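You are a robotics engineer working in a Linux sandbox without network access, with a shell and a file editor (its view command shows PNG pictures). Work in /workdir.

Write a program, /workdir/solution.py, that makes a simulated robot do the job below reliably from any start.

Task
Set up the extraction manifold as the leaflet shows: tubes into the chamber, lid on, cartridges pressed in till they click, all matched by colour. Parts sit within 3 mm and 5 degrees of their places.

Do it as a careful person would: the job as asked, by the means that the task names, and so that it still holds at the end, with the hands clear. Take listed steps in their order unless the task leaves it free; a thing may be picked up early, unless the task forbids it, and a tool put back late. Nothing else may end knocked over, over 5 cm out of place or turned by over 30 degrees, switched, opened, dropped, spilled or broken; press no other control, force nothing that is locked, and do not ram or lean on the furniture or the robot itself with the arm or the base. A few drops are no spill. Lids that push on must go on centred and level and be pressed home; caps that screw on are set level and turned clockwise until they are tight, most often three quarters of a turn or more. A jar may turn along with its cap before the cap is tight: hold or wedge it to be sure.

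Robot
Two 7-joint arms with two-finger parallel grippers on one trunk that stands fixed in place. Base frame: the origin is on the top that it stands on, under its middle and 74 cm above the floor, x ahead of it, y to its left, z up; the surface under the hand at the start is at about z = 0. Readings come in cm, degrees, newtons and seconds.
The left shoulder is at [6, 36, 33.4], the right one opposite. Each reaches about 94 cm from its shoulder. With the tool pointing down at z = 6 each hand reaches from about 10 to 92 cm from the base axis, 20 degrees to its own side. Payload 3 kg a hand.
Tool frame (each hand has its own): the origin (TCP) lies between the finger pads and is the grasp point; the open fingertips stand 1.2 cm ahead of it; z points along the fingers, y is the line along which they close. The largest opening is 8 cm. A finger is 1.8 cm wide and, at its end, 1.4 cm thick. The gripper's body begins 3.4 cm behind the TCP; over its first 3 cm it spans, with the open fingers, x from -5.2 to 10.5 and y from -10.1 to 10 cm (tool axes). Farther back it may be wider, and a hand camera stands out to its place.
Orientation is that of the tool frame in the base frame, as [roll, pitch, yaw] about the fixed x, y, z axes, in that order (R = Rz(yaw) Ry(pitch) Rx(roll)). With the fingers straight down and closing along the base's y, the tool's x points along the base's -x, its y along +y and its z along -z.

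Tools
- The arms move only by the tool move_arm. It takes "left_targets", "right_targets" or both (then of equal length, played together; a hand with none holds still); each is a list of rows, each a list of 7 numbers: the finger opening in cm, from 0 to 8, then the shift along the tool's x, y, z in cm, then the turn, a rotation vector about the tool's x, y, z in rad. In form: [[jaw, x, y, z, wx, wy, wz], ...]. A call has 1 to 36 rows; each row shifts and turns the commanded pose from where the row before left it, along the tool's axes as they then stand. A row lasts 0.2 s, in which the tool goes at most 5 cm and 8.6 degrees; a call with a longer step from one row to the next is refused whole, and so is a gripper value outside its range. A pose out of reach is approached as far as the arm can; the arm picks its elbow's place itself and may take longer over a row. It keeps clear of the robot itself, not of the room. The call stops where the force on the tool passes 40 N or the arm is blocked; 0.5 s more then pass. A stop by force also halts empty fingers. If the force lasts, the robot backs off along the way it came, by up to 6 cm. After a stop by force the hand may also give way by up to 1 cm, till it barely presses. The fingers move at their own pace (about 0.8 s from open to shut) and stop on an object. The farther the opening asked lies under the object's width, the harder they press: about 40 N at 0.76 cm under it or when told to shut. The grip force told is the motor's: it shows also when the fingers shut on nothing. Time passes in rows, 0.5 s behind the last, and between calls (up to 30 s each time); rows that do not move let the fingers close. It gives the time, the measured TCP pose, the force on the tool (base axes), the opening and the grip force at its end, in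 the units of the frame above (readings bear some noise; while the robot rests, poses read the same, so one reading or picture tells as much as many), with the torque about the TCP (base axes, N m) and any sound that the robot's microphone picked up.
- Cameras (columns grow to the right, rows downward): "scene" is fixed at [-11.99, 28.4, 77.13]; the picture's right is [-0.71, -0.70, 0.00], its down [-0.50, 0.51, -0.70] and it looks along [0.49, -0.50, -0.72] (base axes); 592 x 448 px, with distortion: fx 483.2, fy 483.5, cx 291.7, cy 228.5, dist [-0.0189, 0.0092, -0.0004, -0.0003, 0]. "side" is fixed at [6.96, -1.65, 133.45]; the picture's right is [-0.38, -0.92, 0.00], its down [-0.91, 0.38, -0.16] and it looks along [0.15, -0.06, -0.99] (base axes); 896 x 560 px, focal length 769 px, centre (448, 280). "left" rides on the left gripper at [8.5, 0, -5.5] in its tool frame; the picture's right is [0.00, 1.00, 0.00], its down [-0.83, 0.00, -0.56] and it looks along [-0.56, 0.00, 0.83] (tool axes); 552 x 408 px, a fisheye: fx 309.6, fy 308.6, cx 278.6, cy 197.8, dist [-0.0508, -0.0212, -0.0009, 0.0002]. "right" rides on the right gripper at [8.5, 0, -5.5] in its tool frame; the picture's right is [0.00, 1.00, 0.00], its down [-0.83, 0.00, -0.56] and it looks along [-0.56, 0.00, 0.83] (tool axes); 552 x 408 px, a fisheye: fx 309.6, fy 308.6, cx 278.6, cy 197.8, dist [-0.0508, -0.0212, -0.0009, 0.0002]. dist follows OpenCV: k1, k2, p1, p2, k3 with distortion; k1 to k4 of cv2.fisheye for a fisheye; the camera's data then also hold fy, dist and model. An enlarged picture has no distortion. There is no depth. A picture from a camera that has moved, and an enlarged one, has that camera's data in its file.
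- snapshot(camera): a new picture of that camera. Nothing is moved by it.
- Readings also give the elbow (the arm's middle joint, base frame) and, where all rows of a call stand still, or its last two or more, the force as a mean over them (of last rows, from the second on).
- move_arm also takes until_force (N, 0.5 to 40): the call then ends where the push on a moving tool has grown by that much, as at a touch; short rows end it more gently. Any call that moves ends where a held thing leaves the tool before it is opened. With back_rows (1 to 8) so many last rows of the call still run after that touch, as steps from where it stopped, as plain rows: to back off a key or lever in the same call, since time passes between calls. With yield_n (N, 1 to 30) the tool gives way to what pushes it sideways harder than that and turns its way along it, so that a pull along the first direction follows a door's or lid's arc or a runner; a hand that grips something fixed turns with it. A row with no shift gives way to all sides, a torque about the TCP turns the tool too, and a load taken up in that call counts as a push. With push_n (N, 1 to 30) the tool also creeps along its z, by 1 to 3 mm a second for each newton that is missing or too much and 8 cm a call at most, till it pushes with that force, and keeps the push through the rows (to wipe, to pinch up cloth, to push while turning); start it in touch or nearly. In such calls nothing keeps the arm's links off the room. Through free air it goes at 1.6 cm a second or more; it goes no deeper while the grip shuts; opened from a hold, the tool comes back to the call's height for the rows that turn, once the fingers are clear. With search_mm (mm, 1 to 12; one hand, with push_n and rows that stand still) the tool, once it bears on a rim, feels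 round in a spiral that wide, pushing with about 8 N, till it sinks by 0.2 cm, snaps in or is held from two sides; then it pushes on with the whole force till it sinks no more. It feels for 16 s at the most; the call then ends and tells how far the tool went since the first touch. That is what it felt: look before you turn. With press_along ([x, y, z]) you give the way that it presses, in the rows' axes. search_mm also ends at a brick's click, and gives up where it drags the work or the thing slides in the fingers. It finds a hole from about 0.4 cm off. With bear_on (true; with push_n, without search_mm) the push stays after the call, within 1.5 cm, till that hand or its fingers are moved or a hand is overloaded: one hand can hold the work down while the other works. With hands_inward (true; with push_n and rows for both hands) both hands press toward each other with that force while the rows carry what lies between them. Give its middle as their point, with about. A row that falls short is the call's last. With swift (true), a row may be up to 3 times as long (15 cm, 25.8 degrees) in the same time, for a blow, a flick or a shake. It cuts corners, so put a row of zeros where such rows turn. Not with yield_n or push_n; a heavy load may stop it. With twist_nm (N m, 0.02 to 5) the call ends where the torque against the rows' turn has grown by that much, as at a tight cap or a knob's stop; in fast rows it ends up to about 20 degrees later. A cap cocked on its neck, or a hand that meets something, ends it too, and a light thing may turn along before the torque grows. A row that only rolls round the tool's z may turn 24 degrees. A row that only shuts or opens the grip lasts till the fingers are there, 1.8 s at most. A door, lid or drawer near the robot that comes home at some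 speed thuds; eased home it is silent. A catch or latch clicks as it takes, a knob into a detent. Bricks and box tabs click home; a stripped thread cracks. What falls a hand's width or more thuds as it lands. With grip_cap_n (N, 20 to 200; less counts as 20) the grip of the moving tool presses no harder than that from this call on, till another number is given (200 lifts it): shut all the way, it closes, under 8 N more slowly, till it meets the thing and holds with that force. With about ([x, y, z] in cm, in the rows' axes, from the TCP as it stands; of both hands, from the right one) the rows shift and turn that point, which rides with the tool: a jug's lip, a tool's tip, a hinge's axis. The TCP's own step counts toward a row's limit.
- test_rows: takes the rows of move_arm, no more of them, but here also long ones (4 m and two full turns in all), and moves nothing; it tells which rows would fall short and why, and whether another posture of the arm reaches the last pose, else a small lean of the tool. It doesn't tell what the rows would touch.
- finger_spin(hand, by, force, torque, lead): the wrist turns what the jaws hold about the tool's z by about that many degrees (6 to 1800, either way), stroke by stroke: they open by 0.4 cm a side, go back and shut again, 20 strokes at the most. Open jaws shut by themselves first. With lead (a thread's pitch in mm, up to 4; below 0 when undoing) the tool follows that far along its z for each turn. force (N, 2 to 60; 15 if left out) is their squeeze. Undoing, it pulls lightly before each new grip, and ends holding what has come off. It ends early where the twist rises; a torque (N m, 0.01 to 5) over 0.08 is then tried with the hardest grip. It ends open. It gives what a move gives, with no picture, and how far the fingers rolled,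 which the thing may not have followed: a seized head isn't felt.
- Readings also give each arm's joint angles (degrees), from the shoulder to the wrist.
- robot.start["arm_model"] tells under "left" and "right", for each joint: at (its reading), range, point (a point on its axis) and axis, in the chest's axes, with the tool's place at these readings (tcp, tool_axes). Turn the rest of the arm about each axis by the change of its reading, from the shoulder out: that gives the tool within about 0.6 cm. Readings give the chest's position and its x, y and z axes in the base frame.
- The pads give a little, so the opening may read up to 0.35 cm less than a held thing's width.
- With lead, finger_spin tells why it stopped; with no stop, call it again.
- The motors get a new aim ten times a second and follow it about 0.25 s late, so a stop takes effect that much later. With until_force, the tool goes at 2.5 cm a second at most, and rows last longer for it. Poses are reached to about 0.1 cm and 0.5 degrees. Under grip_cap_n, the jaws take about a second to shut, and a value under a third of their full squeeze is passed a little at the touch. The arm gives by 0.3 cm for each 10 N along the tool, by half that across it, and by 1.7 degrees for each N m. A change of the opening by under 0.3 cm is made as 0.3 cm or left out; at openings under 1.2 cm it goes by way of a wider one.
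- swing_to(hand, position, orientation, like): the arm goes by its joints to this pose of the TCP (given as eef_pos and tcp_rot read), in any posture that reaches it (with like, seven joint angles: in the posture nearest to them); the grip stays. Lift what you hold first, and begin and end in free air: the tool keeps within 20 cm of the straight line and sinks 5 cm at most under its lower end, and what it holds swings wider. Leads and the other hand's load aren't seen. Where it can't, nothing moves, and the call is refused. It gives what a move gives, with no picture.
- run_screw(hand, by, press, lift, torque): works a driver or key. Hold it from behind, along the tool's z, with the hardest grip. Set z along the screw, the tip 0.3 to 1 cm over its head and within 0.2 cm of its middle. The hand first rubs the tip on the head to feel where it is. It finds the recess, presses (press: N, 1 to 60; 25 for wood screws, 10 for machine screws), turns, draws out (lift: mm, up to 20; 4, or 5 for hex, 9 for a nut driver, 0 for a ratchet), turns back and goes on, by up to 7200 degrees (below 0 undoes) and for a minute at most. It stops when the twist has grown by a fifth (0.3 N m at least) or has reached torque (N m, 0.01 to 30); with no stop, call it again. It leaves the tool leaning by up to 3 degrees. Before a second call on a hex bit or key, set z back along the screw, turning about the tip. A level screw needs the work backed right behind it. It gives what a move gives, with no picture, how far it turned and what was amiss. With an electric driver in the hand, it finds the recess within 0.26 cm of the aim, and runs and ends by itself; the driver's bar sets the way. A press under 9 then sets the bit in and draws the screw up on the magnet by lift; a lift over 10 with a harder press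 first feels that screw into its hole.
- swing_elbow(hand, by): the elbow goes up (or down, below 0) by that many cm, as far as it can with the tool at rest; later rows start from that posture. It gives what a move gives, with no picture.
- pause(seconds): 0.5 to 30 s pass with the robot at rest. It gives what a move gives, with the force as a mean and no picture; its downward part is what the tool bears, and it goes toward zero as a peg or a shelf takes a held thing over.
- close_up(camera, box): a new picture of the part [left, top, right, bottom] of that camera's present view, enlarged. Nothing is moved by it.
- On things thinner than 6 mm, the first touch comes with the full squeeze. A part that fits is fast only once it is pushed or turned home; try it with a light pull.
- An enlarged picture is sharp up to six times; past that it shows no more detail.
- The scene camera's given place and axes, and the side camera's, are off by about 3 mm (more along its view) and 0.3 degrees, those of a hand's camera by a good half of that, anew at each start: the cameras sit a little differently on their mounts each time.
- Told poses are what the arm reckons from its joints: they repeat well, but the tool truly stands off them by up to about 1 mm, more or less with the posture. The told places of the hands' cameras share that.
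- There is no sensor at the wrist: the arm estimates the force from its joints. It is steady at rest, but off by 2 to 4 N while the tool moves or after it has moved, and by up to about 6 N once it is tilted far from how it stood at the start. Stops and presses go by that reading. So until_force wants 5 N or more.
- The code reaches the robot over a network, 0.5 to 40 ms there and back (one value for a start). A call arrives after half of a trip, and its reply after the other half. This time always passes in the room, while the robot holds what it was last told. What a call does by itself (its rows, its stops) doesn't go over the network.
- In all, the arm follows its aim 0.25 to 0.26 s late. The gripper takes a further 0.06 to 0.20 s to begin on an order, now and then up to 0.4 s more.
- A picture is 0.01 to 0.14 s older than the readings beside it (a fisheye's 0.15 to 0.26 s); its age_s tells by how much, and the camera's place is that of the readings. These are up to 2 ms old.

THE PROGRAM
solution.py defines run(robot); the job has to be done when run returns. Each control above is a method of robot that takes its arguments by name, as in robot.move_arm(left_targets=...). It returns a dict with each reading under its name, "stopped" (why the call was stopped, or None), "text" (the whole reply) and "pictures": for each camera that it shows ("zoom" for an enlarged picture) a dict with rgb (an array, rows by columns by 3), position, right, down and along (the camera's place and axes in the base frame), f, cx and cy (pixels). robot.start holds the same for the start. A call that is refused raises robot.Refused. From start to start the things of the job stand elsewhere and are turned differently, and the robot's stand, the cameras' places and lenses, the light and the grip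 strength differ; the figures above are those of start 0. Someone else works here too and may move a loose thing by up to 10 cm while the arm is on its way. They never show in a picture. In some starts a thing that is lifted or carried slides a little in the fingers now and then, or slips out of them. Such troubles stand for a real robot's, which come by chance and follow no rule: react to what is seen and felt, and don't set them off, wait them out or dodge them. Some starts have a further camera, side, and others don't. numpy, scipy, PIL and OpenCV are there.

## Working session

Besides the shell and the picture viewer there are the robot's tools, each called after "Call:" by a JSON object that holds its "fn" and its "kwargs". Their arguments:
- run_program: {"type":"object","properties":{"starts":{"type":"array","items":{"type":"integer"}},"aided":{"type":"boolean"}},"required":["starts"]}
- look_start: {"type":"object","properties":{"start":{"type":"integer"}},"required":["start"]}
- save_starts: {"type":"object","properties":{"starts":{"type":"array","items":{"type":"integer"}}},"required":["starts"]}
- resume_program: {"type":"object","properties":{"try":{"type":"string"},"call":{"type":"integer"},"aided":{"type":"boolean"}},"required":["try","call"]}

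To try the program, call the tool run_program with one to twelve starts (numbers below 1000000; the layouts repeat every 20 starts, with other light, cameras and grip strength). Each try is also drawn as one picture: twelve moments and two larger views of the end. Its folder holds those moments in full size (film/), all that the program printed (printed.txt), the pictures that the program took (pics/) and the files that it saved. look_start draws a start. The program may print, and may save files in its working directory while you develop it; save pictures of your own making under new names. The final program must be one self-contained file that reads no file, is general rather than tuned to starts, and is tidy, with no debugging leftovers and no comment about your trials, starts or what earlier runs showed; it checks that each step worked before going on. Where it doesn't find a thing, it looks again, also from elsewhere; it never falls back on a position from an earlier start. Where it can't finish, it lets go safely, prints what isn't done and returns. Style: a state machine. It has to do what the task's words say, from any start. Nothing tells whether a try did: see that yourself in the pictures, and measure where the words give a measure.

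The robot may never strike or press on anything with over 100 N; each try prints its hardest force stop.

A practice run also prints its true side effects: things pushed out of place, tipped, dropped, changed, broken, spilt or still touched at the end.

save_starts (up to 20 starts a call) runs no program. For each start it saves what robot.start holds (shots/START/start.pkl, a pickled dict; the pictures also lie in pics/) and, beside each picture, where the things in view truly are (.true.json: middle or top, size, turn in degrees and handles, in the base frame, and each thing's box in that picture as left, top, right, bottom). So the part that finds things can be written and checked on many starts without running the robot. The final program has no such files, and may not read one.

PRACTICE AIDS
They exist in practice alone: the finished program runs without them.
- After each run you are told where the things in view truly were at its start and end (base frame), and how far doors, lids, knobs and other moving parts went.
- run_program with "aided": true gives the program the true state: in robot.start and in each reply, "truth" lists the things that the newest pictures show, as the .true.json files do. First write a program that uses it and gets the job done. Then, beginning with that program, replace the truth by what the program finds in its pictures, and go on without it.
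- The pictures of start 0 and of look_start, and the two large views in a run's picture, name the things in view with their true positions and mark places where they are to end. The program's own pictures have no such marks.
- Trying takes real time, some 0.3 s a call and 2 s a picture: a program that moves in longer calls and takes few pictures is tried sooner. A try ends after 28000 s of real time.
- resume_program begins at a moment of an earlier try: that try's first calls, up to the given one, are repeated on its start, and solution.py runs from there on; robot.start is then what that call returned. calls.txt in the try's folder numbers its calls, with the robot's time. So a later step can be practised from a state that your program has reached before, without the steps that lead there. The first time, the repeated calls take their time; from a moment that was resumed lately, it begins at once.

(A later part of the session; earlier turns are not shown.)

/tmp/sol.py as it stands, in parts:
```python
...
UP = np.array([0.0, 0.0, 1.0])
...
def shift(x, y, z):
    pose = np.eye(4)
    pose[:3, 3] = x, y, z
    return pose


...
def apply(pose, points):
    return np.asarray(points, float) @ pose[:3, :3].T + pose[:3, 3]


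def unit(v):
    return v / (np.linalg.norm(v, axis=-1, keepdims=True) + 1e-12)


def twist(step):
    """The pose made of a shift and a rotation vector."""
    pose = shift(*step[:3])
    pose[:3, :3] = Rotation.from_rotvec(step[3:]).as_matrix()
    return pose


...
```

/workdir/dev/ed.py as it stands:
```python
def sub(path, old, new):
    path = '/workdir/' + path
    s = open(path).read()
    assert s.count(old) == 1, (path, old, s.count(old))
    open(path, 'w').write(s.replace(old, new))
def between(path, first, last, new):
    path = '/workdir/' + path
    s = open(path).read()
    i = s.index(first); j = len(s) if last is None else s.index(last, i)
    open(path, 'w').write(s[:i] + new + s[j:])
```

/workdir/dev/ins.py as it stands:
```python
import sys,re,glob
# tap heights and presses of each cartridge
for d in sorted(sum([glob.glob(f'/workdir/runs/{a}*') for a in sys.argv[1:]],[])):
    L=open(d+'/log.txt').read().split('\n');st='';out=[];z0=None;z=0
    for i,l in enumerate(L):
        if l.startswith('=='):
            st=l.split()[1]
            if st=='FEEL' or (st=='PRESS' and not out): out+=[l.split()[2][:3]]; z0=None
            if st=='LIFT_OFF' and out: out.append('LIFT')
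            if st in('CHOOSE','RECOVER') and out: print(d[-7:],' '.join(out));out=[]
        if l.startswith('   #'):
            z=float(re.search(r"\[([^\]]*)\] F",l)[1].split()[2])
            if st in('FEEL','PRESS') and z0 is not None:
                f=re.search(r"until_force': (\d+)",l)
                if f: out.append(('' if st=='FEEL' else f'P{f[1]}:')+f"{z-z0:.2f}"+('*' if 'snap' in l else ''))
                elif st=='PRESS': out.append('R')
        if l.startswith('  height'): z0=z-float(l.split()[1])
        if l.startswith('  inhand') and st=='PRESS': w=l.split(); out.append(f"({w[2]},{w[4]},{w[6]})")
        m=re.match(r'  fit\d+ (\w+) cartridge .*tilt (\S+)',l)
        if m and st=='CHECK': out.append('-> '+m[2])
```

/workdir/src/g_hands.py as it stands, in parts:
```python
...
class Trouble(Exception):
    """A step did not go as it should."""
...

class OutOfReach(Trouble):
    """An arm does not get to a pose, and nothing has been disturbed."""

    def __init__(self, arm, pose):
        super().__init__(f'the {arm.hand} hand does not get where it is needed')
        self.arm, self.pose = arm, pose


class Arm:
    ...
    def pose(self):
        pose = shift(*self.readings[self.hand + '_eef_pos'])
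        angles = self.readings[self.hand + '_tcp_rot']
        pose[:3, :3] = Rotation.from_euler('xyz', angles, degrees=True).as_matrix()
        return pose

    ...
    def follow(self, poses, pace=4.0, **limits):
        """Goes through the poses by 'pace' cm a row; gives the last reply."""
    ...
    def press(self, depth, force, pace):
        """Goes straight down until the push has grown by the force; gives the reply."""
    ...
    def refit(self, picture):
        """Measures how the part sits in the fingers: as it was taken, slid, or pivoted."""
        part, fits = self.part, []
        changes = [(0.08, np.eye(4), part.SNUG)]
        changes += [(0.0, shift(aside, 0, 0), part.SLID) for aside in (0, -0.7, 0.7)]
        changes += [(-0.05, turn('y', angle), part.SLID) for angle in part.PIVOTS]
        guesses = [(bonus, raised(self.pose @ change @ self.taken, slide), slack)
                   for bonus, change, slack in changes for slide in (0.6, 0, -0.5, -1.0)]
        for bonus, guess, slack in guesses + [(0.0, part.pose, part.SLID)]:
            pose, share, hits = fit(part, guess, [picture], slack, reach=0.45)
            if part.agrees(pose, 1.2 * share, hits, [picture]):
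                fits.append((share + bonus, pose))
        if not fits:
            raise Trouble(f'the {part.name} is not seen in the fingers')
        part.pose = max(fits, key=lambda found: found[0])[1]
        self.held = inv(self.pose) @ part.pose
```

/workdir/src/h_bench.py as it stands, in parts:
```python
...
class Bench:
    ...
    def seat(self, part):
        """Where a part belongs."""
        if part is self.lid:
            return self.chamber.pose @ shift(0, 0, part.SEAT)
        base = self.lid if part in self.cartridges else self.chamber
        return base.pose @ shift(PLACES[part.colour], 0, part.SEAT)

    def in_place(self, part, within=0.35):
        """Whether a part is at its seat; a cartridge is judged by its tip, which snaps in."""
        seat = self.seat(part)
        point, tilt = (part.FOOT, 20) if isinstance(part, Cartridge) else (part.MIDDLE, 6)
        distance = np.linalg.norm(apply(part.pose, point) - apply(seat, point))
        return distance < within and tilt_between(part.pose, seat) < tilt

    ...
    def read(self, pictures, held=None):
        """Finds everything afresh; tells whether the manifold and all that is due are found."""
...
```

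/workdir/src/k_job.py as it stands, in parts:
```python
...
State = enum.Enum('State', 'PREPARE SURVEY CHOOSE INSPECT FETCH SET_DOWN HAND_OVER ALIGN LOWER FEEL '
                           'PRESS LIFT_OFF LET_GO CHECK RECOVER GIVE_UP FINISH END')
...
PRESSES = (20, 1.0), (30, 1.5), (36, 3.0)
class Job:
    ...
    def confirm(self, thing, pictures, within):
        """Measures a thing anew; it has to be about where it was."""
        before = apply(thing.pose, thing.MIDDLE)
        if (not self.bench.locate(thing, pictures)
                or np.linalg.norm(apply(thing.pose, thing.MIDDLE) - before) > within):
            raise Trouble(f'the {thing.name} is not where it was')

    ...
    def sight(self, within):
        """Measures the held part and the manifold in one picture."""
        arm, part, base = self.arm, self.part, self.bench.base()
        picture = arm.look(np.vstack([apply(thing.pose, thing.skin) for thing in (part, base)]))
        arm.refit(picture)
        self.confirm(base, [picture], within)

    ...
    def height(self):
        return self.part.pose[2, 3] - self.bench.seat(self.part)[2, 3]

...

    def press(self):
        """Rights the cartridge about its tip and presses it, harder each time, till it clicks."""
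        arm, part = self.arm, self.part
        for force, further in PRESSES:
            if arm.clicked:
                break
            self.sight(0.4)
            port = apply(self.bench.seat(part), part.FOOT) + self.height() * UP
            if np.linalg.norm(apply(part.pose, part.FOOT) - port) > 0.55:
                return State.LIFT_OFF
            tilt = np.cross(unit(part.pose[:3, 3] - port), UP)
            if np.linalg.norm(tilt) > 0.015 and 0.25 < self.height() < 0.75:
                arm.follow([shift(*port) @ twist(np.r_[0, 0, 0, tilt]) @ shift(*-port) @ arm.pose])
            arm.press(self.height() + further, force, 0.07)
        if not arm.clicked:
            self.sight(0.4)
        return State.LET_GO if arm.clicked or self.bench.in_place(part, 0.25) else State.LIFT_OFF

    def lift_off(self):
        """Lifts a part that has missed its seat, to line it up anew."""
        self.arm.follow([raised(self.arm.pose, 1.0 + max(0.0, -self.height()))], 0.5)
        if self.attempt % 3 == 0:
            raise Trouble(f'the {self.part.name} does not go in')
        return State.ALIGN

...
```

Call:
{"fn": "run_program", "kwargs": {"starts": [15,16,17,23,28,30,46,52], "aided": true}}

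```text
start 15: the program ran to its end; ended at 772 s after 473 calls; force stops 0; side effects: none; picture: runs/026_start15/film.png
truly, at the start (base frame, cm): manifold chamber middle [24.7, 8.0, 4.8], turned -97.0 degrees; collection tube middle [26.8, 40.3, 4.6], turned -108.0 degrees; collection tube middle [25.4, 36.1, 4.6], turned -108.0 degrees; collection tube middle [24.0, 32.0, 4.6], turned -108.0 degrees; collection tube middle [22.6, 27.8, 4.6], turned -108.0 degrees; manifold lid middle [22.7, -15.5, 2.6], turned -89.0 degrees; extraction cartridge middle [29.4, -8.8, 4.7], turned -89.0 degrees; extraction cartridge middle [29.5, -13.2, 4.7], turned -89.0 degrees; extraction cartridge middle [30.5, -19.3, 1.6], turned -46.0 degrees; extraction cartridge middle [29.5, -27.2, 1.2], turned -118.0 degrees; manifold leaflet middle [49.4, -1.5, 13.3], turned -85.0 degrees; label tape roll middle [59.0, 59.0, 1.0], turned -90.0 degrees; collection tube holder middle [24.7, 34.0, 1.7], turned -108.0 degrees
truly, at the end (base frame, cm): manifold chamber middle [24.7, 8.0, 4.8], turned -97.0 degrees; collection tube middle [24.8, 7.7, 4.8], turned -129.0 degrees; collection tube middle [25.6, 15.6, 4.8], turned -53.0 degrees; collection tube middle [24.2, 3.7, 4.8], turned -161.0 degrees; collection tube middle [25.2, 11.7, 4.8], turned -99.0 degrees; manifold lid middle [25.0, 9.6, 10.8], turned -97.0 degrees; extraction cartridge middle [24.3, 3.7, 15.4], turned -104.0 degrees; extraction cartridge middle [24.8, 7.6, 15.4], turned -89.0 degrees; extraction cartridge middle [25.2, 11.6, 15.4], turned 138.0 degrees; extraction cartridge middle [25.7, 15.6, 15.4], turned 45.0 degrees
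fetch: the right hand does not get where it is needed
The manifold is set up.

start 16: the program ran to its end; ended at 831 s after 507 calls; force stops 0; side effects: none; picture: runs/026_start16/film.png
truly, at the start (base frame, cm): manifold chamber middle [24.0, -3.1, 4.8], turned 171.0 degrees; collection tube middle [27.5, 29.1, 4.6], turned -109.0 degrees; collection tube middle [26.0, 24.9, 4.6], turned -109.0 degrees; collection tube middle [24.6, 20.8, 4.6], turned -109.0 degrees; collection tube middle [23.1, 16.6, 4.6], turned -109.0 degrees; manifold lid middle [23.1, -30.6, 2.6], turned 82.0 degrees; extraction cartridge middle [30.5, -25.0, 1.6], turned 162.0 degrees; extraction cartridge middle [31.3, -30.9, 4.7], turned -97.0 degrees; extraction cartridge middle [30.7, -35.2, 4.7], turned -97.0 degrees; extraction cartridge middle [30.2, -39.6, 4.7], turned -97.0 degrees; manifold leaflet middle [53.9, -2.7, 13.3], turned -93.0 degrees; lens wipe box middle [59.0, -56.0, 3.5], turned -97.0 degrees; collection tube holder middle [25.3, 22.8, 1.7], turned -109.0 degrees; label tape roll middle [59.0, 44.0, 1.0], turned -90.0 degrees
truly, at the end (base frame, cm): manifold chamber middle [24.0, -3.2, 4.8], turned 171.0 degrees; collection tube middle [23.7, -3.2, 4.8], turned -87.0 degrees; collection tube middle [31.6, -4.3, 4.8], turned -147.0 degrees; collection tube middle [19.8, -2.5, 4.8], turned -116.0 degrees; collection tube middle [27.7, -3.8, 4.8], turned -87.0 degrees; manifold lid middle [25.7, -3.4, 10.8], turned 171.0 degrees; extraction cartridge middle [19.7, -2.5, 15.4], turned -135.0 degrees; extraction cartridge middle [23.7, -3.1, 15.4], turned -81.0 degrees; extraction cartridge middle [27.7, -3.7, 15.4], turned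 -61.0 degrees; extraction cartridge middle [31.6, -4.3, 15.4], turned -121.0 degrees
fetch: the left hand does not get where it is needed
The manifold is set up.

start 17: the program ran to its end; ended at 661 s after 409 calls; force stops 0; side effects: none; picture: runs/026_start17/film.png
truly, at the start (base frame, cm): manifold chamber middle [30.7, -2.7, 4.8], turned 21.0 degrees; collection tube middle [28.0, 29.0, 4.6], turned -67.0 degrees; collection tube middle [29.7, 25.0, 4.6], turned -67.0 degrees; collection tube middle [31.5, 20.9, 4.6], turned -67.0 degrees; collection tube middle [33.2, 16.9, 4.6], turned -67.0 degrees; manifold lid middle [27.2, -27.5, 2.6], turned -87.0 degrees; extraction cartridge middle [33.6, -20.5, 4.7], turned -87.0 degrees; extraction cartridge middle [33.8, -24.9, 4.7], turned -87.0 degrees; extraction cartridge middle [34.1, -29.3, 4.7], turned -87.0 degrees; extraction cartridge middle [34.7, -37.3, 1.6], turned -103.0 degrees; manifold leaflet middle [60.0, 3.4, 13.3], turned -85.0 degrees; label tape roll middle [64.0, 44.0, 1.0], turned -90.0 degrees; cartridge holder middle [28.7, -27.4, 1.0], turned -87.0 degrees; collection tube holder middle [30.6, 23.0, 1.7], turned -67.0 degrees; lens wipe box middle [64.0, -56.0, 3.5], turned -97.0 degrees
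truly, at the end (base frame, cm): manifold chamber middle [30.7, -2.7, 4.8], turned 21.0 degrees; collection tube middle [31.0, -2.6, 4.8], turned 0.0 degrees; collection tube middle [23.5, -5.5, 4.8], turned -47.0 degrees; collection tube middle [34.6, -1.2, 4.8], turned -119.0 degrees; collection tube middle [27.2, -4.1, 4.8], turned -77.0 degrees; manifold lid middle [29.0, -3.4, 10.8], turned 21.0 degrees; extraction cartridge middle [34.6, -1.2, 15.4], turned -76.0 degrees; extraction cartridge middle [30.9, -2.6, 15.4], turned -45.0 degrees; extraction cartridge middle [27.1, -4.1, 15.4], turned -79.0 degrees; extraction cartridge middle [23.5, -5.4, 15.4], turned 107.0 degrees
The manifold is set up.

start 23: the program ran to its end; ended at 757 s after 458 calls; force stops 0; side effects: none; picture: runs/026_start23/film.png
truly, at the start (base frame, cm): manifold chamber middle [25.6, 4.9, 4.8], turned -151.0 degrees; collection tube middle [25.1, 36.1, 4.6], turned -75.0 degrees; collection tube middle [26.2, 31.8, 4.6], turned -75.0 degrees; collection tube middle [27.4, 27.6, 4.6], turned -75.0 degrees; collection tube middle [28.6, 23.4, 4.6], turned -75.0 degrees; manifold lid middle [22.8, -21.9, 2.6], turned -86.0 degrees; extraction cartridge middle [29.4, -8.4, 0.9], turned 85.0 degrees; extraction cartridge middle [29.5, -19.2, 4.7], turned -86.0 degrees; extraction cartridge middle [29.8, -23.6, 4.7], turned -86.0 degrees; extraction cartridge middle [31.7, -30.2, 1.6], turned -95.0 degrees; manifold leaflet middle [54.2, 16.4, 13.3], turned -81.0 degrees; label tape roll middle [59.0, 54.0, 1.0], turned -90.0 degrees; collection tube holder middle [26.8, 29.7, 1.7], turned -75.0 degrees; lens wipe box middle [59.0, -46.0, 3.5],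 turned -97.0 degrees
truly, at the end (base frame, cm): manifold chamber middle [25.6, 4.9, 4.8], turned -151.0 degrees; collection tube middle [25.3, 4.8, 4.8], turned -76.0 degrees; collection tube middle [32.4, 8.6, 4.8], turned -1.0 degrees; collection tube middle [21.8, 2.9, 4.8], turned -121.0 degrees; collection tube middle [28.9, 6.7, 4.8], turned -46.0 degrees; manifold lid middle [27.1, 5.7, 10.8], turned -151.0 degrees; extraction cartridge middle [21.8, 2.8, 15.4], turned 169.0 degrees; extraction cartridge middle [25.3, 4.7, 15.4], turned 160.0 degrees; extraction cartridge middle [28.8, 6.6, 15.4], turned -93.0 degrees; extraction cartridge middle [32.4, 8.6, 15.4], turned 74.0 degrees
fetch: the blue cartridge slipped out of the fingers
The manifold is set up.

start 28: the program ran to its end; ended at 622 s after 410 calls; force stops 0; side effects: none; picture: runs/026_start28/film.png
truly, at the start (base frame, cm): manifold chamber middle [32.2, 3.8, 4.8], turned 162.0 degrees; collection tube middle [34.4, 29.9, 4.6], turned -116.0 degrees; collection tube middle [32.5, 25.9, 4.6], turned -116.0 degrees; collection tube middle [30.6, 22.0, 4.6], turned -116.0 degrees; collection tube middle [28.7, 18.0, 4.6], turned -116.0 degrees; manifold lid middle [28.1, -20.5, 2.6], turned -86.0 degrees; extraction cartridge middle [34.4, -13.4, 4.7], turned -86.0 degrees; extraction cartridge middle [34.7, -17.8, 4.7], turned -86.0 degrees; extraction cartridge middle [35.0, -22.2, 4.7], turned -86.0 degrees; extraction cartridge middle [35.4, -26.6, 4.7], turned -86.0 degrees; manifold leaflet middle [58.0, -2.3, 13.3], turned -97.0 degrees; collection tube holder middle [31.5, 24.0, 1.7], turned -116.0 degrees; cartridge holder middle [29.7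, -20.4, 1.0], turned -86.0 degrees; lens wipe box middle [64.0, -46.0, 3.5], turned -97.0 degrees
truly, at the end (base frame, cm): manifold chamber middle [32.2, 3.8, 4.8], turned 162.0 degrees; collection tube middle [32.0, 3.9, 4.8], turned -89.0 degrees; collection tube middle [39.6, 1.4, 4.8], turned -149.0 degrees; collection tube middle [28.1, 5.1, 4.8], turned -38.0 degrees; collection tube middle [35.8, 2.7, 4.8], turned -118.0 degrees; manifold lid middle [33.8, 3.3, 10.8], turned 162.0 degrees; extraction cartridge middle [28.1, 5.2, 15.4], turned -86.0 degrees; extraction cartridge middle [31.9, 3.9, 15.4], turned -71.0 degrees; extraction cartridge middle [35.8, 2.7, 15.4], turned -61.0 degrees; extraction cartridge middle [39.5, 1.5, 15.4], turned -69.0 degrees
The manifold is set up.

start 30: the program ran to its end; ended at 702 s after 443 calls; force stops 0; side effects: none; picture: runs/026_start30/film.png
truly, at the start (base frame, cm): manifold chamber middle [34.3, -4.5, 4.8], turned 88.0 degrees; collection tube middle [29.3, 28.8, 4.6], turned -54.0 degrees; collection tube middle [31.9, 25.2, 4.6], turned -54.0 degrees; collection tube middle [34.5, 21.7, 4.6], turned -54.0 degrees; collection tube middle [37.0, 18.1, 4.6], turned -54.0 degrees; manifold lid middle [27.6, -29.9, 2.6], turned -89.0 degrees; extraction cartridge middle [34.3, -23.2, 4.7], turned -89.0 degrees; extraction cartridge middle [35.9, -29.6, 1.5], turned -66.0 degrees; extraction cartridge middle [34.4, -32.0, 4.7], turned -89.0 degrees; extraction cartridge middle [34.5, -36.4, 4.7], turned -89.0 degrees; collection tube holder middle [33.2, 23.4, 1.7], turned -54.0 degrees; manifold leaflet middle [59.9, -9.7, 13.3], turned -98.0 degrees; lens wipe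 box middle [64.0, -56.0, 3.5], turned -97.0 degrees; label tape roll middle [64.0, 44.0, 1.0], turned -90.0 degrees; cartridge holder middle [29.2, -29.9, 1.0], turned -89.0 degrees
truly, at the end (base frame, cm): manifold chamber middle [34.3, -4.5, 4.8], turned 88.0 degrees; collection tube middle [34.3, -4.2, 4.8], turned -103.0 degrees; collection tube middle [34.0, -12.3, 4.8], turned 36.0 degrees; collection tube middle [34.5, -0.3, 4.8], turned -55.0 degrees; collection tube middle [34.2, -8.2, 4.8], turned -40.0 degrees; manifold lid middle [34.2, -6.2, 10.8], turned 88.0 degrees; extraction cartridge middle [34.5, -0.2, 15.4], turned -85.0 degrees; extraction cartridge middle [34.3, -4.2, 15.4], turned -75.0 degrees; extraction cartridge middle [34.1, -8.2, 15.4], turned -85.0 degrees; extraction cartridge middle [34.0, -12.2, 15.4], turned -150.0 degrees
The manifold is set up.

start 46: the program ran to its end; ended at 1121 s after 527 calls; force stops 0; side effects: none; picture: runs/026_start46/film.png
truly, at the start (base frame, cm): manifold chamber middle [30.2, -1.0, 4.8], turned 124.0 degrees; collection tube middle [29.8, 32.2, 4.6], turned -77.0 degrees; collection tube middle [30.8, 27.9, 4.6], turned -77.0 degrees; collection tube middle [31.8, 23.6, 4.6], turned -77.0 degrees; collection tube middle [32.7, 19.3, 4.6], turned -77.0 degrees; manifold lid middle [24.1, -25.6, 2.6], turned -88.0 degrees; extraction cartridge middle [31.3, -18.9, 4.7], turned -90.0 degrees; extraction cartridge middle [33.7, -21.6, 1.4], turned -63.0 degrees; extraction cartridge middle [34.5, -28.5, 1.2], turned -25.0 degrees; extraction cartridge middle [32.2, -37.0, 1.2], turned -121.0 degrees; manifold leaflet middle [53.1, 5.7, 13.3], turned -87.0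 degrees; label tape roll middle [59.0, 49.0, 1.0], turned -90.0 degrees; lens wipe box middle [59.0, -51.0, 3.5], turned -97.0 degrees; collection tube holder middle [31.3, 25.7, 1.7], turned -77.0 degrees
truly, at the end (base frame, cm): manifold chamber middle [30.2, -1.0, 4.8], turned 124.0 degrees; collection tube middle [30.0, -0.8, 4.8], turned -72.0 degrees; collection tube middle [34.6, -7.3, 4.8], turned -163.0 degrees; collection tube middle [27.8, 2.6, 4.8], turned -12.0 degrees; collection tube middle [32.3, -4.1, 4.8], turned -87.0 degrees; manifold lid middle [39.7, 7.2, 2.0], turned 92.0 degrees; extraction cartridge middle [45.9, 43.8, 0.9], turned -62.0 degrees; extraction cartridge middle [33.7, -21.6, 1.4], turned -63.0 degrees; extraction cartridge middle [34.5, -28.5, 1.2], turned -25.0 degrees; extraction cartridge middle [32.2, -37.0, 1.2], turned -121.0 degrees
press: the lid is not where it was
survey: the chamber is not found
survey: the chamber is not found
survey: the chamber is not found
survey: the chamber is not found
survey: the chamber is not found
survey: the chamber is not found
survey: the chamber is not found
Not done: blue cartridge, green cartridge, yellow cartridge, red cartridge.

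start 52: the program ran to its end; ended at 653 s after 414 calls; force stops 0; side effects: none; picture: runs/026_start52/film.png
truly, at the start (base frame, cm): manifold chamber middle [27.9, -0.1, 4.8], turned 50.0 degrees; collection tube middle [27.7, 32.8, 4.6], turned -113.0 degrees; collection tube middle [26.0, 28.8, 4.6], turned -113.0 degrees; collection tube middle [24.2, 24.7, 4.6], turned -113.0 degrees; collection tube middle [22.5, 20.7, 4.6], turned -113.0 degrees; manifold lid middle [23.7, -25.6, 2.6], turned -95.0 degrees; extraction cartridge middle [31.0, -19.5, 4.7], turned -95.0 degrees; extraction cartridge middle [30.6, -23.9, 4.7], turned -95.0 degrees; extraction cartridge middle [30.3, -28.3, 4.7], turned -95.0 degrees; extraction cartridge middle [36.2, -35.1, 0.9], turned 160.0 degrees; manifold leaflet middle [54.5, -2.8, 13.3], turned -98.0 degrees; label tape roll middle [59.0, 49.0, 1.0], turned -90.0 degrees; cartridge holder middle [25.3, -25.7, 1.0], turned -95.0 degrees; lens wipe box middle [59.0, -51.0, 3.5], turned -97.0 degrees
truly, at the end (base frame, cm): manifold chamber middle [27.9, -0.1, 4.8], turned 50.0 degrees; collection tube middle [28.0, 0.1, 4.8], turned -153.0 degrees; collection tube middle [22.9, -6.0, 4.8], turned -93.0 degrees; collection tube middle [30.6, 3.1, 4.8], turned -170.0 degrees; collection tube middle [25.4, -3.0, 4.8], turned -93.0 degrees; manifold lid middle [26.7, -1.4, 10.8], turned 50.0 degrees; extraction cartridge middle [30.5, 3.2, 15.4], turned -78.0 degrees; extraction cartridge middle [28.0, 0.1, 15.4], turned -80.0 degrees; extraction cartridge middle [25.4, -2.9, 15.4], turned -10.0 degrees; extraction cartridge middle [22.8, -6.0, 15.4], turned 125.0 degrees
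The manifold is set up.
```

```bash
cd /workdir && python3 dev/ins.py 026; awk '/== ALIGN .* cartridge/{f=1} f{print} /== SURVEY/{if(f) exit}' runs/026_start46/log.txt | grep -v "  height" | cut -c1-200 | sed 's/stopped in row.*asked.*/S/' | head -70
```

```text
start15 blu 0.87 0.45 (-0.00,+0.03,2.5) P20:-0.07* -> 1.6/1
start15 gre 0.82 0.82 0.80 0.80 0.82 0.81 0.50 (+0.07,-0.01,1.4) R P20:0.24 (+0.06,+0.01,1.5) P30:-0.11* -> 2.6/2
start15 yel 0.86 0.83 0.82 0.35 (+0.03,+0.01,2.4) P20:-0.06* -> 1.4/1
start15 red 0.85 0.46 (+0.04,-0.05,3.5) P20:-0.01* -> 1.2/0
start16 gre 0.81 0.77 0.78 0.77 0.76 0.78 0.77 0.75 0.77 0.78 0.77 0.75 0.74 0.74 0.75 0.76 -0.09 (+0.27,+0.00,8.6) LIFT gre 0.78 0.73 0.75 0.47 (+0.35,-0.04,9.2) R P20:0.23 (+0.04,+0.08,5.6) P30:-0.15* -> 0.4/0
start16 red 0.88 0.51 (-0.04,-0.03,1.2) P20:-0.03* -> 0.3/1
start16 yel 0.84 0.45 (-0.01,+0.01,0.8) P20:-0.04* -> 0.4/0
start16 blu 0.81 0.76 0.38 (+0.04,+0.02,2.6) P20:-0.15* -> 0.5/1
start17 blu 0.85 0.60 (+0.35,+0.07,4.6) R P20:0.34 (+0.39,+0.06,6.5) R P30:-0.06* -> 1.1/1
start17 gre 0.86 0.49 (-0.03,-0.01,2.7) P20:-0.02* -> 0.3/0
start17 yel 0.84 0.77 0.36 (+0.08,-0.01,3.0) R P20:-0.13* R -> 2.0/2
start17 red 0.86 0.49 (+0.01,+0.04,2.8) P20:0.25 (+0.01,+0.04,3.6) P30:-0.05* -> 0.9/2
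start23 gre 0.86 0.44 (+0.08,+0.08,2.8) P20:-0.18* -> 1.7/2
start23 yel 0.88 0.61 (+0.53,+0.06,6.7) R P20:0.00* -> 0.5/0
start23 red 0.85 0.38 (-0.05,-0.04,2.4) R P20:-0.06* -> 0.6/0
start23 blu 0.82 0.35 (+0.31,-0.01,1.0) R P20:-0.09* -> 0.9/1
start28 blu 0.83 0.86 0.50 (+0.07,+0.08,1.6) P20:0.13 (+0.07,+0.08,1.5) P30:-0.19* -> 0.4/0
start28 gre 0.83 0.80 0.80 0.80 0.78 0.79 0.77 0.36 (-0.02,-0.02,2.3) P20:-0.07* -> 0.3/0
start28 yel 0.84 0.54 (-0.02,+0.06,1.9) P20:0.23 (-0.01,+0.06,2.0) P30:-0.03* -> 0.9/1
start28 red 0.86 0.51 (-0.00,+0.04,2.3) P20:-0.05* -> 0.9/0
start30 blu 0.90 0.60 (-0.01,-0.02,1.5) P20:-0.01* -> 0.6/0
start30 yel 0.86 0.55 (-0.06,+0.01,3.1) P20:0.34 (-0.05,-0.01,3.8) P30:-0.01* -> 1.5/2
start30 red 0.84 0.84 0.53 (-0.02,-0.04,2.2) P20:-0.05* -> 0.2/0
start30 gre 0.91 0.54 (-0.02,+0.07,3.2) P20:-0.05* -> 1.1/1
start46 blu 0.79 0.82 0.82 0.81 0.79 0.79 0.51 (-0.09,-0.00,1.5)
start52 blu 0.84 0.43 (-0.02,-0.00,1.5) P20:-0.03* -> 0.5/1
start52 gre 0.87 0.84 0.50 (+0.03,-0.03,2.1) R P20:0.26 (+0.00,-0.02,1.4) P30:-0.06* -> 0.6/1
start52 yel 0.86 0.52 (-0.02,+0.01,1.8) P20:0.38 (-0.05,+0.02,1.7) P30:-0.04* -> 0.4/0
start52 red 0.85 0.82 0.82 0.49 (-0.02,+0.08,2.8) P20:-0.07* -> 0.4/0
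== ALIGN blue cartridge #229 real 423
   #230 t345 l  n8  [27.8   2.65 21.53] F [0.6, -0.1, -0.1] w 1.48 q[19,-19,40,154,17,42,-12]  
  POSTURE want [ 55. -15.   2. 154.  -0.  41.   1.] got [ 19. -19.  40. 154.  17.  42. -12.] [27.75 2.65 21.53|z 0.006 0.010 -1.00|yaw 123.9] off 0.0/0
  fit54 blue cartridge p[232] share 0.79 hits 61 moved 0.00/0.0 [27.88 2.50 22.93|z -0.023 0.012 1.00|yaw -56.5] ERR [ 0.06 -0.05 -0.02] tilt 1.5/1
  inhand x -0.06 z +0.05 turned 1.2
  fit55 lid p[232] share 0.94 hits 39 moved 0.06/0.1 [31.14 -2.30 9.00|z 0.000 -0.000 1.00|yaw 123.7] ERR [-0.06  0.1   0.  ] tilt 0.0/0
   #234 t349 l  n7 {'until_force': 9} [27.7   2.84 19.02] F [0.7, 2.5, 2.2] w 1.48   
  fit56 blue cartridge p[236] share 0.82 hits 63 moved 0.00/0.0 [27.79 2.70 20.45|z -0.003 -0.005 1.00|yaw -56.0] ERR [ 0.   -0.08 -0.  ] tilt 0.3/1
  inhand x -0.06 z +0.05 turned 1.1
  fit57 lid p[236] share 0.85 hits 27 moved 0.04/0.2 [31.14 -2.26 8.99|z 0.000 0.000 1.00|yaw 124.0] ERR [-0.06  0.14 -0.01] tilt 0.0/0
== FEEL blue cartridge #236 real 435
   #237 t351 l  n3  [28.03  3.06 19.32] F [0.4, 0.4, 1.0] w 1.48   
   #238 t355 l  n29 {'until_force': 10} [28.08  3.11 18.43] F [0.2, 1.3, 1.7] w 1.48  S
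   #239 t356 l  n3  [27.68  2.8  18.68] F [0.8, 2.0, 0.0] w 1.48   
   #240 t359 l  n20 {'until_force': 10} [27.69  2.79 18.46] F [-0.2, 1.1, 1.1] w 1.48  S
   #241 t360 l  n3  [27.69  2.92 18.69] F [-1.1, 2.4, -0.3] w 1.48   
   #242 t363 l  n20 {'until_force': 10} [27.71  2.88 18.46] F [-0.7, 2.2, 1.6] w 1.48  S
   #243 t364 l  n3  [27.69  2.87 18.66] F [0.9, 1.8, 0.4] w 1.48   
   #244 t366 l  n19 {'until_force': 10} [27.66  2.85 18.46] F [0.7, 1.0, -0.4] w 1.48  S
   #245 t367 l  n3  [27.65  2.76 18.67] F [-0.2, 1.4, -0.7] w 1.48   
   #246 t370 l  n19 {'until_force': 10} [27.67  2.78 18.44] F [-0.5, 1.5, 1.8] w 1.48  S
   #247 t371 l  n3  [27.74  2.87 18.69] F [-0.9, 0.7, -0.1] w 1.48   
   #248 t373 l  n20 {'until_force': 10} [27.72  2.83 18.43] F [-0.9, 1.9, 1.7] w 1.48  S
   #249 t374 l  n3  [27.67  2.86 18.69] F [0.8, 1.2, 0.5] w 1.48   
   #250 t377 l  n20 {'until_force': 10} [27.66  2.83 18.15] F [0.2, 0.7, 2.9] w 1.44  S
== PRESS blue cartridge #250 real 480
  fit58 blue cartridge p[252] share 0.85 hits 65 moved 0.00/0.0 [27.73 2.72 19.61|z -0.025 0.026 1.00|yaw -56.0] ERR [ 0.03  0.02 -0.04] tilt 2.1/1
  inhand x -0.09 z -0.00 turned 1.5
  fit59 lid p[252] share 0.80 hits 23 moved 0.02/0.2 [31.15 -2.25 8.99|z -0.000 0.000 1.00|yaw 124.1] ERR [-0.05  0.15 -0.01] tilt 0.0/0
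!! TROUBLE press the lid is not where it was
== RECOVER blue cartridge #252 real 484
   #253 t380 l  n2  [27.66  2.83 20.47] F [1.6, 0.6, -2.1] w 1.44   
   #254 t386 l  n30  [41.04 52.19 64.09] F [0.6, 0.9, 0.3] w 1.44 q[-21,-30,-2,104,-1,95,1]  
== SURVEY blue cartridge #254 real 498
```

```bash
cd /workdir && python3 dev/sum.py 026 | grep -v "^ [ygbr]t#\|^PREPARE" | cut -c1-420
```

```text
## 026_start15
   L239 !! TROUBLE fetch the right hand does not get where it is needed
    RECOVER SWING 
 l#211: i (l t0 d-4.0 o6.6) f a n g c 
 bc#248: i (l t0 d1.4 o3.2) f a F P snap g c 
 gc#290: i (l t10 d1.4 o3.2) f a F P h0.49 snap g c 
 yc#343: i (l t90 d5.9 o2.8) f HAND_OVER a F P snap g c 
 rc#407: i (l t75 d5.7 o2.8) f HAND_OVER a [short L621 0.4/1] F P snap g c FINISH
 low: SUR.pads=0.95/114@0 INS.tube=0.67/79@37 FET.tube=0.71/128@41 ALI.tube=0.7/36@18 ALI.cham=0.61/85@34 CHE.cham=0.67/286@24 CHE.tube=0.56/81@47 INS.lid=0.93/246@48 FET.lid=0.94/372@50 ALI.lid=0.89/109@51 CHE.lid=0.9/148@106 INS.cart=0.46/88@83 FET.cart=0.47/132@93 ALI.cart=0.75/60@59 PRE.cart=0.76/59@104 PRE.lid=0.93/87@77 CHE.cart=0.83/157@81 INS.tray=0.48/24@85 HAN.cart=0.69/93@118 | 470 real 986
## 026_start16
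 l#185: i SWING (l t0 d-4.0 o6.6) f a n g c 
 gc#226: i (l t0 d1.4 o3.2) f a F P LIFT_OFF a F P h0.62 snap g c 
 yc#328: i (l t0 d1.4 o3.2) f 
   L483 !! TROUBLE fetch the left hand does not get where it is needed
    RECOVER SWING 
 rc#341: i (l t10 d1.4 o3.2) f a F P snap g c 
 yc#384: i (l t10 d1.4 o3.2) f a F P snap g c 
 bc#423: i (l t-90 d1.2 o2.8 R) f SET_DOWN 
 bc#445: i (r t90 d4.8 o2.8) f HAND_OVER a [short L689 0.3/0] F P snap g c FINISH
 low: SUR.pads=0.98/118@1 INS.tube=0.66/79@11 FET.tube=0.66/118@35 ALI.tube=0.65/34@40 ALI.cham=0.52/57@39 CHE.cham=0.62/264@44 CHE.tube=0.56/82@19 INS.lid=0.94/249@46 FET.lid=0.93/367@48 ALI.lid=0.86/103@49 CHE.lid=0.89/115@130 INS.cart=0.42/84@112 FET.cart=0.41/122@119 ALI.cart=0.68/53@66 PRE.cart=0.73/57@72 PRE.lid=0.89/96@87 CHE.cart=0.79/151@89 INS.tray=0.53/31@105 HAN.cart=0.74/104@120 | 506 real 1101
## 026_start17
 l#180: i [short L232 0.3/0] SWING (l t-10 d-4.1 o6.6) f a n g c 
 bc#215: i (l t0 d1.4 o3.2) f a F P h0.57 h0.33 snap g c 
 gc#259: i (l t10 d1.4 o3.2) f a F P snap g c 
 yc#304: i (l t0 d1.4 o3.2) f a F P h0.37 snap g c 
 rc#350: i (l t105 d5.0 o2.8) f HAND_OVER a [short L511 0.4/0] F P snap g c FINISH
 low: SUR.pads=0.98/117@0 INS.tube=0.6/72@13 FET.tube=0.58/105@15 ALI.tube=0.65/33@20 ALI.cham=0.52/73@43 CHE.cham=0.64/279@44 CHE.tube=0.48/70@23 INS.lid=0.9/242@46 FET.lid=0.91/365@48 ALI.lid=0.85/107@51 CHE.lid=0.9/181@79 INS.cart=0.5/92@96 FET.cart=0.46/41@100 ALI.cart=0.73/59@109 PRE.cart=0.77/62@90 PRE.lid=0.92/98@78 CHE.cart=0.73/132@80 INS.tray=0.99/51@97 HAN.cart=0.73/99@105 | 408 real 826
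## 026_start23
 l#178: i (l t0 d-4.0 o6.6) f a n g c 
 gc#215: i (l t-10 d1.4 o3.2) f a F P snap g c 
 yc#255: i (l t0 d1.4 o3.2) f a F P h0.54 snap g c 
 rc#295: i (l t90 d5.9 o2.8) f HAND_OVER a F P h0.46 snap g c 
 bc#354: i (l t90 d1.2 o2.3 R) f [STOP L515] 
   L516 !! TROUBLE fetch the blue cartridge slipped out of the fingers
    RECOVER SURVEY 
 bc#399: i (l t90 d4.8 o2.8) f HAND_OVER a F P h0.39 snap g c FINISH
 low: SUR.pads=0.94/113@0 INS.tube=0.75/87@2 FET.tube=0.74/132@22 ALI.tube=0.74/38@25 ALI.cham=0.56/61@26 CHE.cham=0.69/308@29 CHE.tube=0.57/84@19 INS.lid=0.93/244@44 FET.lid=0.93/369@46 ALI.lid=0.86/87@56 CHE.lid=0.87/202@61 INS.cart=0.0/0@78 FET.cart=0.36/108@115 ALI.cart=0.64/49@55 PRE.cart=0.62/45@59 PRE.lid=0.89/50@125 CHE.cart=0.77/144@62 INS.tray=0.65/43@76 HAN.cart=0.71/119@117 | 457 real 959
## 026_start28
 l#175: i (l t0 d-4.0 o6.6) f a n LIFT_OFF a n g c 
 bc#226: i (l t0 d1.4 o3.2) f a F P snap g c 
 gc#270: i (l t0 d1.4 o3.2) f a F P snap g c 
 yc#324: i (l t0 d1.4 o3.2) f a F P snap g c 
 rc#366: i (l t0 d1.4 o3.2) f a F P snap g c FINISH [short L550 0.3/0] SWING
 low: SUR.pads=0.94/113@0 INS.tube=0.64/77@13 FET.tube=0.66/118@15 ALI.tube=0.73/37@18 ALI.cham=0.69/103@39 CHE.cham=0.56/226@42 CHE.tube=0.55/81@23 INS.lid=0.91/240@44 FET.lid=0.92/363@46 ALI.lid=0.85/112@60 CHE.lid=0.84/184@67 INS.cart=0.83/147@69 FET.cart=0.75/204@71 ALI.cart=0.68/53@59 PRE.cart=0.67/52@63 PRE.lid=0.91/104@66 CHE.cart=0.78/138@81 | 408 real 808
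## 026_start30
 l#189: i (l t-10 d-4.1 o6.6) f a n g c 
 bc#224: i (l t-10 d1.4 o3.2) f a F P snap g c 
 yc#267: i (l t0 d1.4 o3.2) f a F P snap g c 
 rc#312: i (l t0 d1.4 o3.2) f a F P snap g c 
 gc#360: i [short L495 0.3/0] (r t75 d1.0 o2.8 R) f SET_DOWN 
 gc#383: i (r t90 d4.8 o2.8) f HAND_OVER a [short L562 0.3/0] SWING F P snap g c FINISH
 low: SUR.pads=0.97/116@0 INS.tube=0.68/81@31 FET.tube=0.68/122@15 ALI.tube=0.74/38@18 ALI.cham=0.54/139@8 CHE.cham=0.58/240@29 CHE.tube=0.49/72@21 INS.lid=0.87/234@50 FET.lid=0.88/352@52 ALI.lid=0.82/99@65 CHE.lid=0.88/189@68 INS.cart=0.39/79@109 FET.cart=0.42/124@116 ALI.cart=0.7/58@90 PRE.cart=0.75/62@96 PRE.lid=0.83/98@67 CHE.cart=0.75/140@128 INS.tray=0.66/14@110 HAN.cart=0.62/103@118 | 442 real 852
## 026_start46
 l#178: i (l t0 d-4.0 o6.6) f a n g c 
 bc#213: i (l t0 d1.4 o3.2) f a F P 
   L354 !! TROUBLE press the lid is not where it was
    RECOVER SURVEY 
   L420 !! TROUBLE survey the chamber is not found
    RECOVER SURVEY [short L464 0.3/0] 
   L483 !! TROUBLE survey the chamber is not found
    RECOVER SURVEY 
   L546 !! TROUBLE survey the chamber is not found
    RECOVER SURVEY 
   L611 !! TROUBLE survey the chamber is not found
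    RECOVER SURVEY 
   L678 !! TROUBLE survey the chamber is not found
    RECOVER [short L681 0.3/0] SWING SURVEY 
   L745 !! TROUBLE survey the chamber is not found
    RECOVER SURVEY [short L770 0.3/0] 
   L808 !! TROUBLE survey the chamber is not found
    GIVE_UP RECOVER SET_DOWN FINISH
 low: SUR.pads=0.97/116@0 INS.tube=0.58/70@13 FET.tube=0.59/106@15 ALI.tube=0.73/37@18 ALI.cham=0.57/147@8 CHE.cham=0.67/280@31 CHE.tube=0.51/74@21 INS.lid=0.95/250@44 FET.lid=0.94/374@46 ALI.lid=0.85/27@57 CHE.lid=0.94/243@50 INS.cart=0.89/170@51 FET.cart=0.81/77@52 ALI.cart=0.79/61@54 PRE.cart=0.85/65@58 PRE.lid=0.8/23@59 | 525 real 1802
## 026_start52
 l#180: i SWING (l t0 d-4.0 o6.6) f a n g c 
 bc#219: i (l t0 d1.4 o3.2) f a F P snap g c 
 gc#258: i (l t0 d1.4 o3.2) f a F P h0.52 snap g c 
 yc#303: i (l t0 d1.4 o3.2) f a F P snap g c 
 rc#348: i (l t90 d4.8 o2.8) f HAND_OVER a F P snap g c FINISH
 low: SUR.pads=0.95/114@1 INS.tube=0.6/72@13 FET.tube=0.61/109@15 ALI.tube=0.67/36@20 ALI.cham=0.55/77@43 CHE.cham=0.6/249@31 CHE.tube=0.49/71@23 INS.lid=0.95/251@46 FET.lid=0.96/377@48 ALI.lid=0.87/77@82 CHE.lid=0.9/181@76 INS.cart=0.42/85@94 FET.cart=0.43/129@100 ALI.cart=0.7/55@70 PRE.cart=0.73/56@72 PRE.lid=0.88/61@90 CHE.cart=0.75/142@77 INS.tray=0.7/19@96 HAN.cart=0.75/122@102 | 413 real 825
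```

```bash
cd /workdir && cat > /tmp/e3.py <<'E'
exec(open('/workdir/dev/ed.py').read())
J='src/k_job.py'
sub('src/g_hands.py','''class OutOfReach(Trouble):''','''class Unseen(Trouble):
    """A picture does not show a thing where it should be."""


class OutOfReach(Trouble):''')
sub('src/g_hands.py',"raise Trouble(f'the {part.name} is not seen in the fingers')","raise Unseen(f'the {part.name} is not seen in the fingers')")
sub(J,"""            raise Trouble(f'the {thing.name} is not where it was')""","""            raise Unseen(f'the {thing.name} is not where it was')""")
between(J,"    def press(self):","    def lift_off",'''    def press(self):
        """Rights the cartridge about its tip and presses it, harder each time, till it clicks.

        A tip that has entered the port sticks there, and drawing it back would lift the lid.
        """
        arm, part = self.arm, self.part
        for force, further in (*PRESSES, (None, None)):
            if arm.clicked:
                return State.LET_GO
            deep = self.height() < 0.15
            with contextlib.suppress(Unseen):
                self.sight(0.4)
            if force is None:
                return State.LET_GO if self.bench.in_place(part, 0.7) else State.LIFT_OFF
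            port = apply(self.bench.seat(part), part.FOOT) + self.height() * UP
            if deep and np.linalg.norm(apply(part.pose, part.FOOT) - port) > 0.55:
                return State.LIFT_OFF
            tilt = np.cross(unit(part.pose[:3, 3] - port), UP)
            if np.linalg.norm(tilt) > 0.015 and 0.25 < self.height() < 0.75:
                arm.follow([shift(*port) @ twist(np.r_[0, 0, 0, tilt]) @ shift(*-port) @ arm.pose])
            arm.press(self.height() + further, force, 0.07)

''')
E
python3 /tmp/e3.py; grep -h "slipped\|is not where" runs/0{1,2}*/log.txt | sort | uniq -c | sort -rn; grep -B1 "^  inhand" runs/02[1-6]*/log.txt | grep -A1 " lid p" | grep inhand | awk '{ if ($5>0.3 || $5<-0.3 || $7>4) print }' | head -20; ls runs | grep -c "^0\(19\|2[1456]\)"
```

```text
      9 !! TROUBLE align the chamber is not where it was
      3 !! TROUBLE align the lid is not where it was
      2 !! TROUBLE fetch the lid slipped out of the fingers
      2 !! TROUBLE fetch the blue cartridge slipped out of the fingers
      2 !! TROUBLE align the green cartridge slipped out of the fingers
      1 !! TROUBLE press the lid is not where it was
      1 !! TROUBLE inspect the yellow cartridge is not where it was
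      1 !! TROUBLE inspect the green tube is not where it was
      1 !! TROUBLE inspect the green cartridge is not where it was
      1 !! TROUBLE insert the lid is not where it was
      1 !! TROUBLE fetch the red cartridge slipped out of the fingers
runs/021_start11/log.txt:  inhand x -0.01 z -0.00 turned 0.9
runs/021_start11/log.txt:  inhand x -0.02 z -0.00 turned 1.1
runs/021_start11/log.txt:  inhand x -0.02 z -0.01 turned 1.1
runs/021_start18/log.txt:  inhand x -0.06 z -0.00 turned 1.3
runs/021_start18/log.txt:  inhand x -0.04 z -0.00 turned 1.1
runs/021_start19/log.txt:  inhand x +0.01 z +0.00 turned 0.6
runs/021_start19/log.txt:  inhand x +0.02 z +0.00 turned 0.4
runs/021_start2/log.txt:  inhand x -0.05 z -0.04 turned 1.0
runs/021_start2/log.txt:  inhand x -0.04 z -0.04 turned 1.0
runs/021_start3/log.txt:  inhand x -0.04 z -0.02 turned 1.1
runs/021_start3/log.txt:  inhand x -0.05 z -0.01 turned 1.2
runs/021_start4/log.txt:  inhand x -0.07 z -0.02 turned 0.7
runs/021_start4/log.txt:  inhand x -0.08 z -0.03 turned 0.8
runs/021_start4/log.txt:  inhand x -0.08 z -0.03 turned 0.8
runs/021_start7/log.txt:  inhand x -0.08 z +0.01 turned 0.9
runs/021_start7/log.txt:  inhand x -0.08 z +0.00 turned 0.8
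runs/024_start1/log.txt:  inhand x -0.04 z +0.02 turned 0.7
runs/024_start1/log.txt:  inhand x -0.01 z +0.02 turned 0.3
runs/024_start1/log.txt:  inhand x -0.02 z +0.02 turned 0.4
runs/024_start10/log.txt:  inhand x -0.02 z -0.00 turned 0.5
32
```

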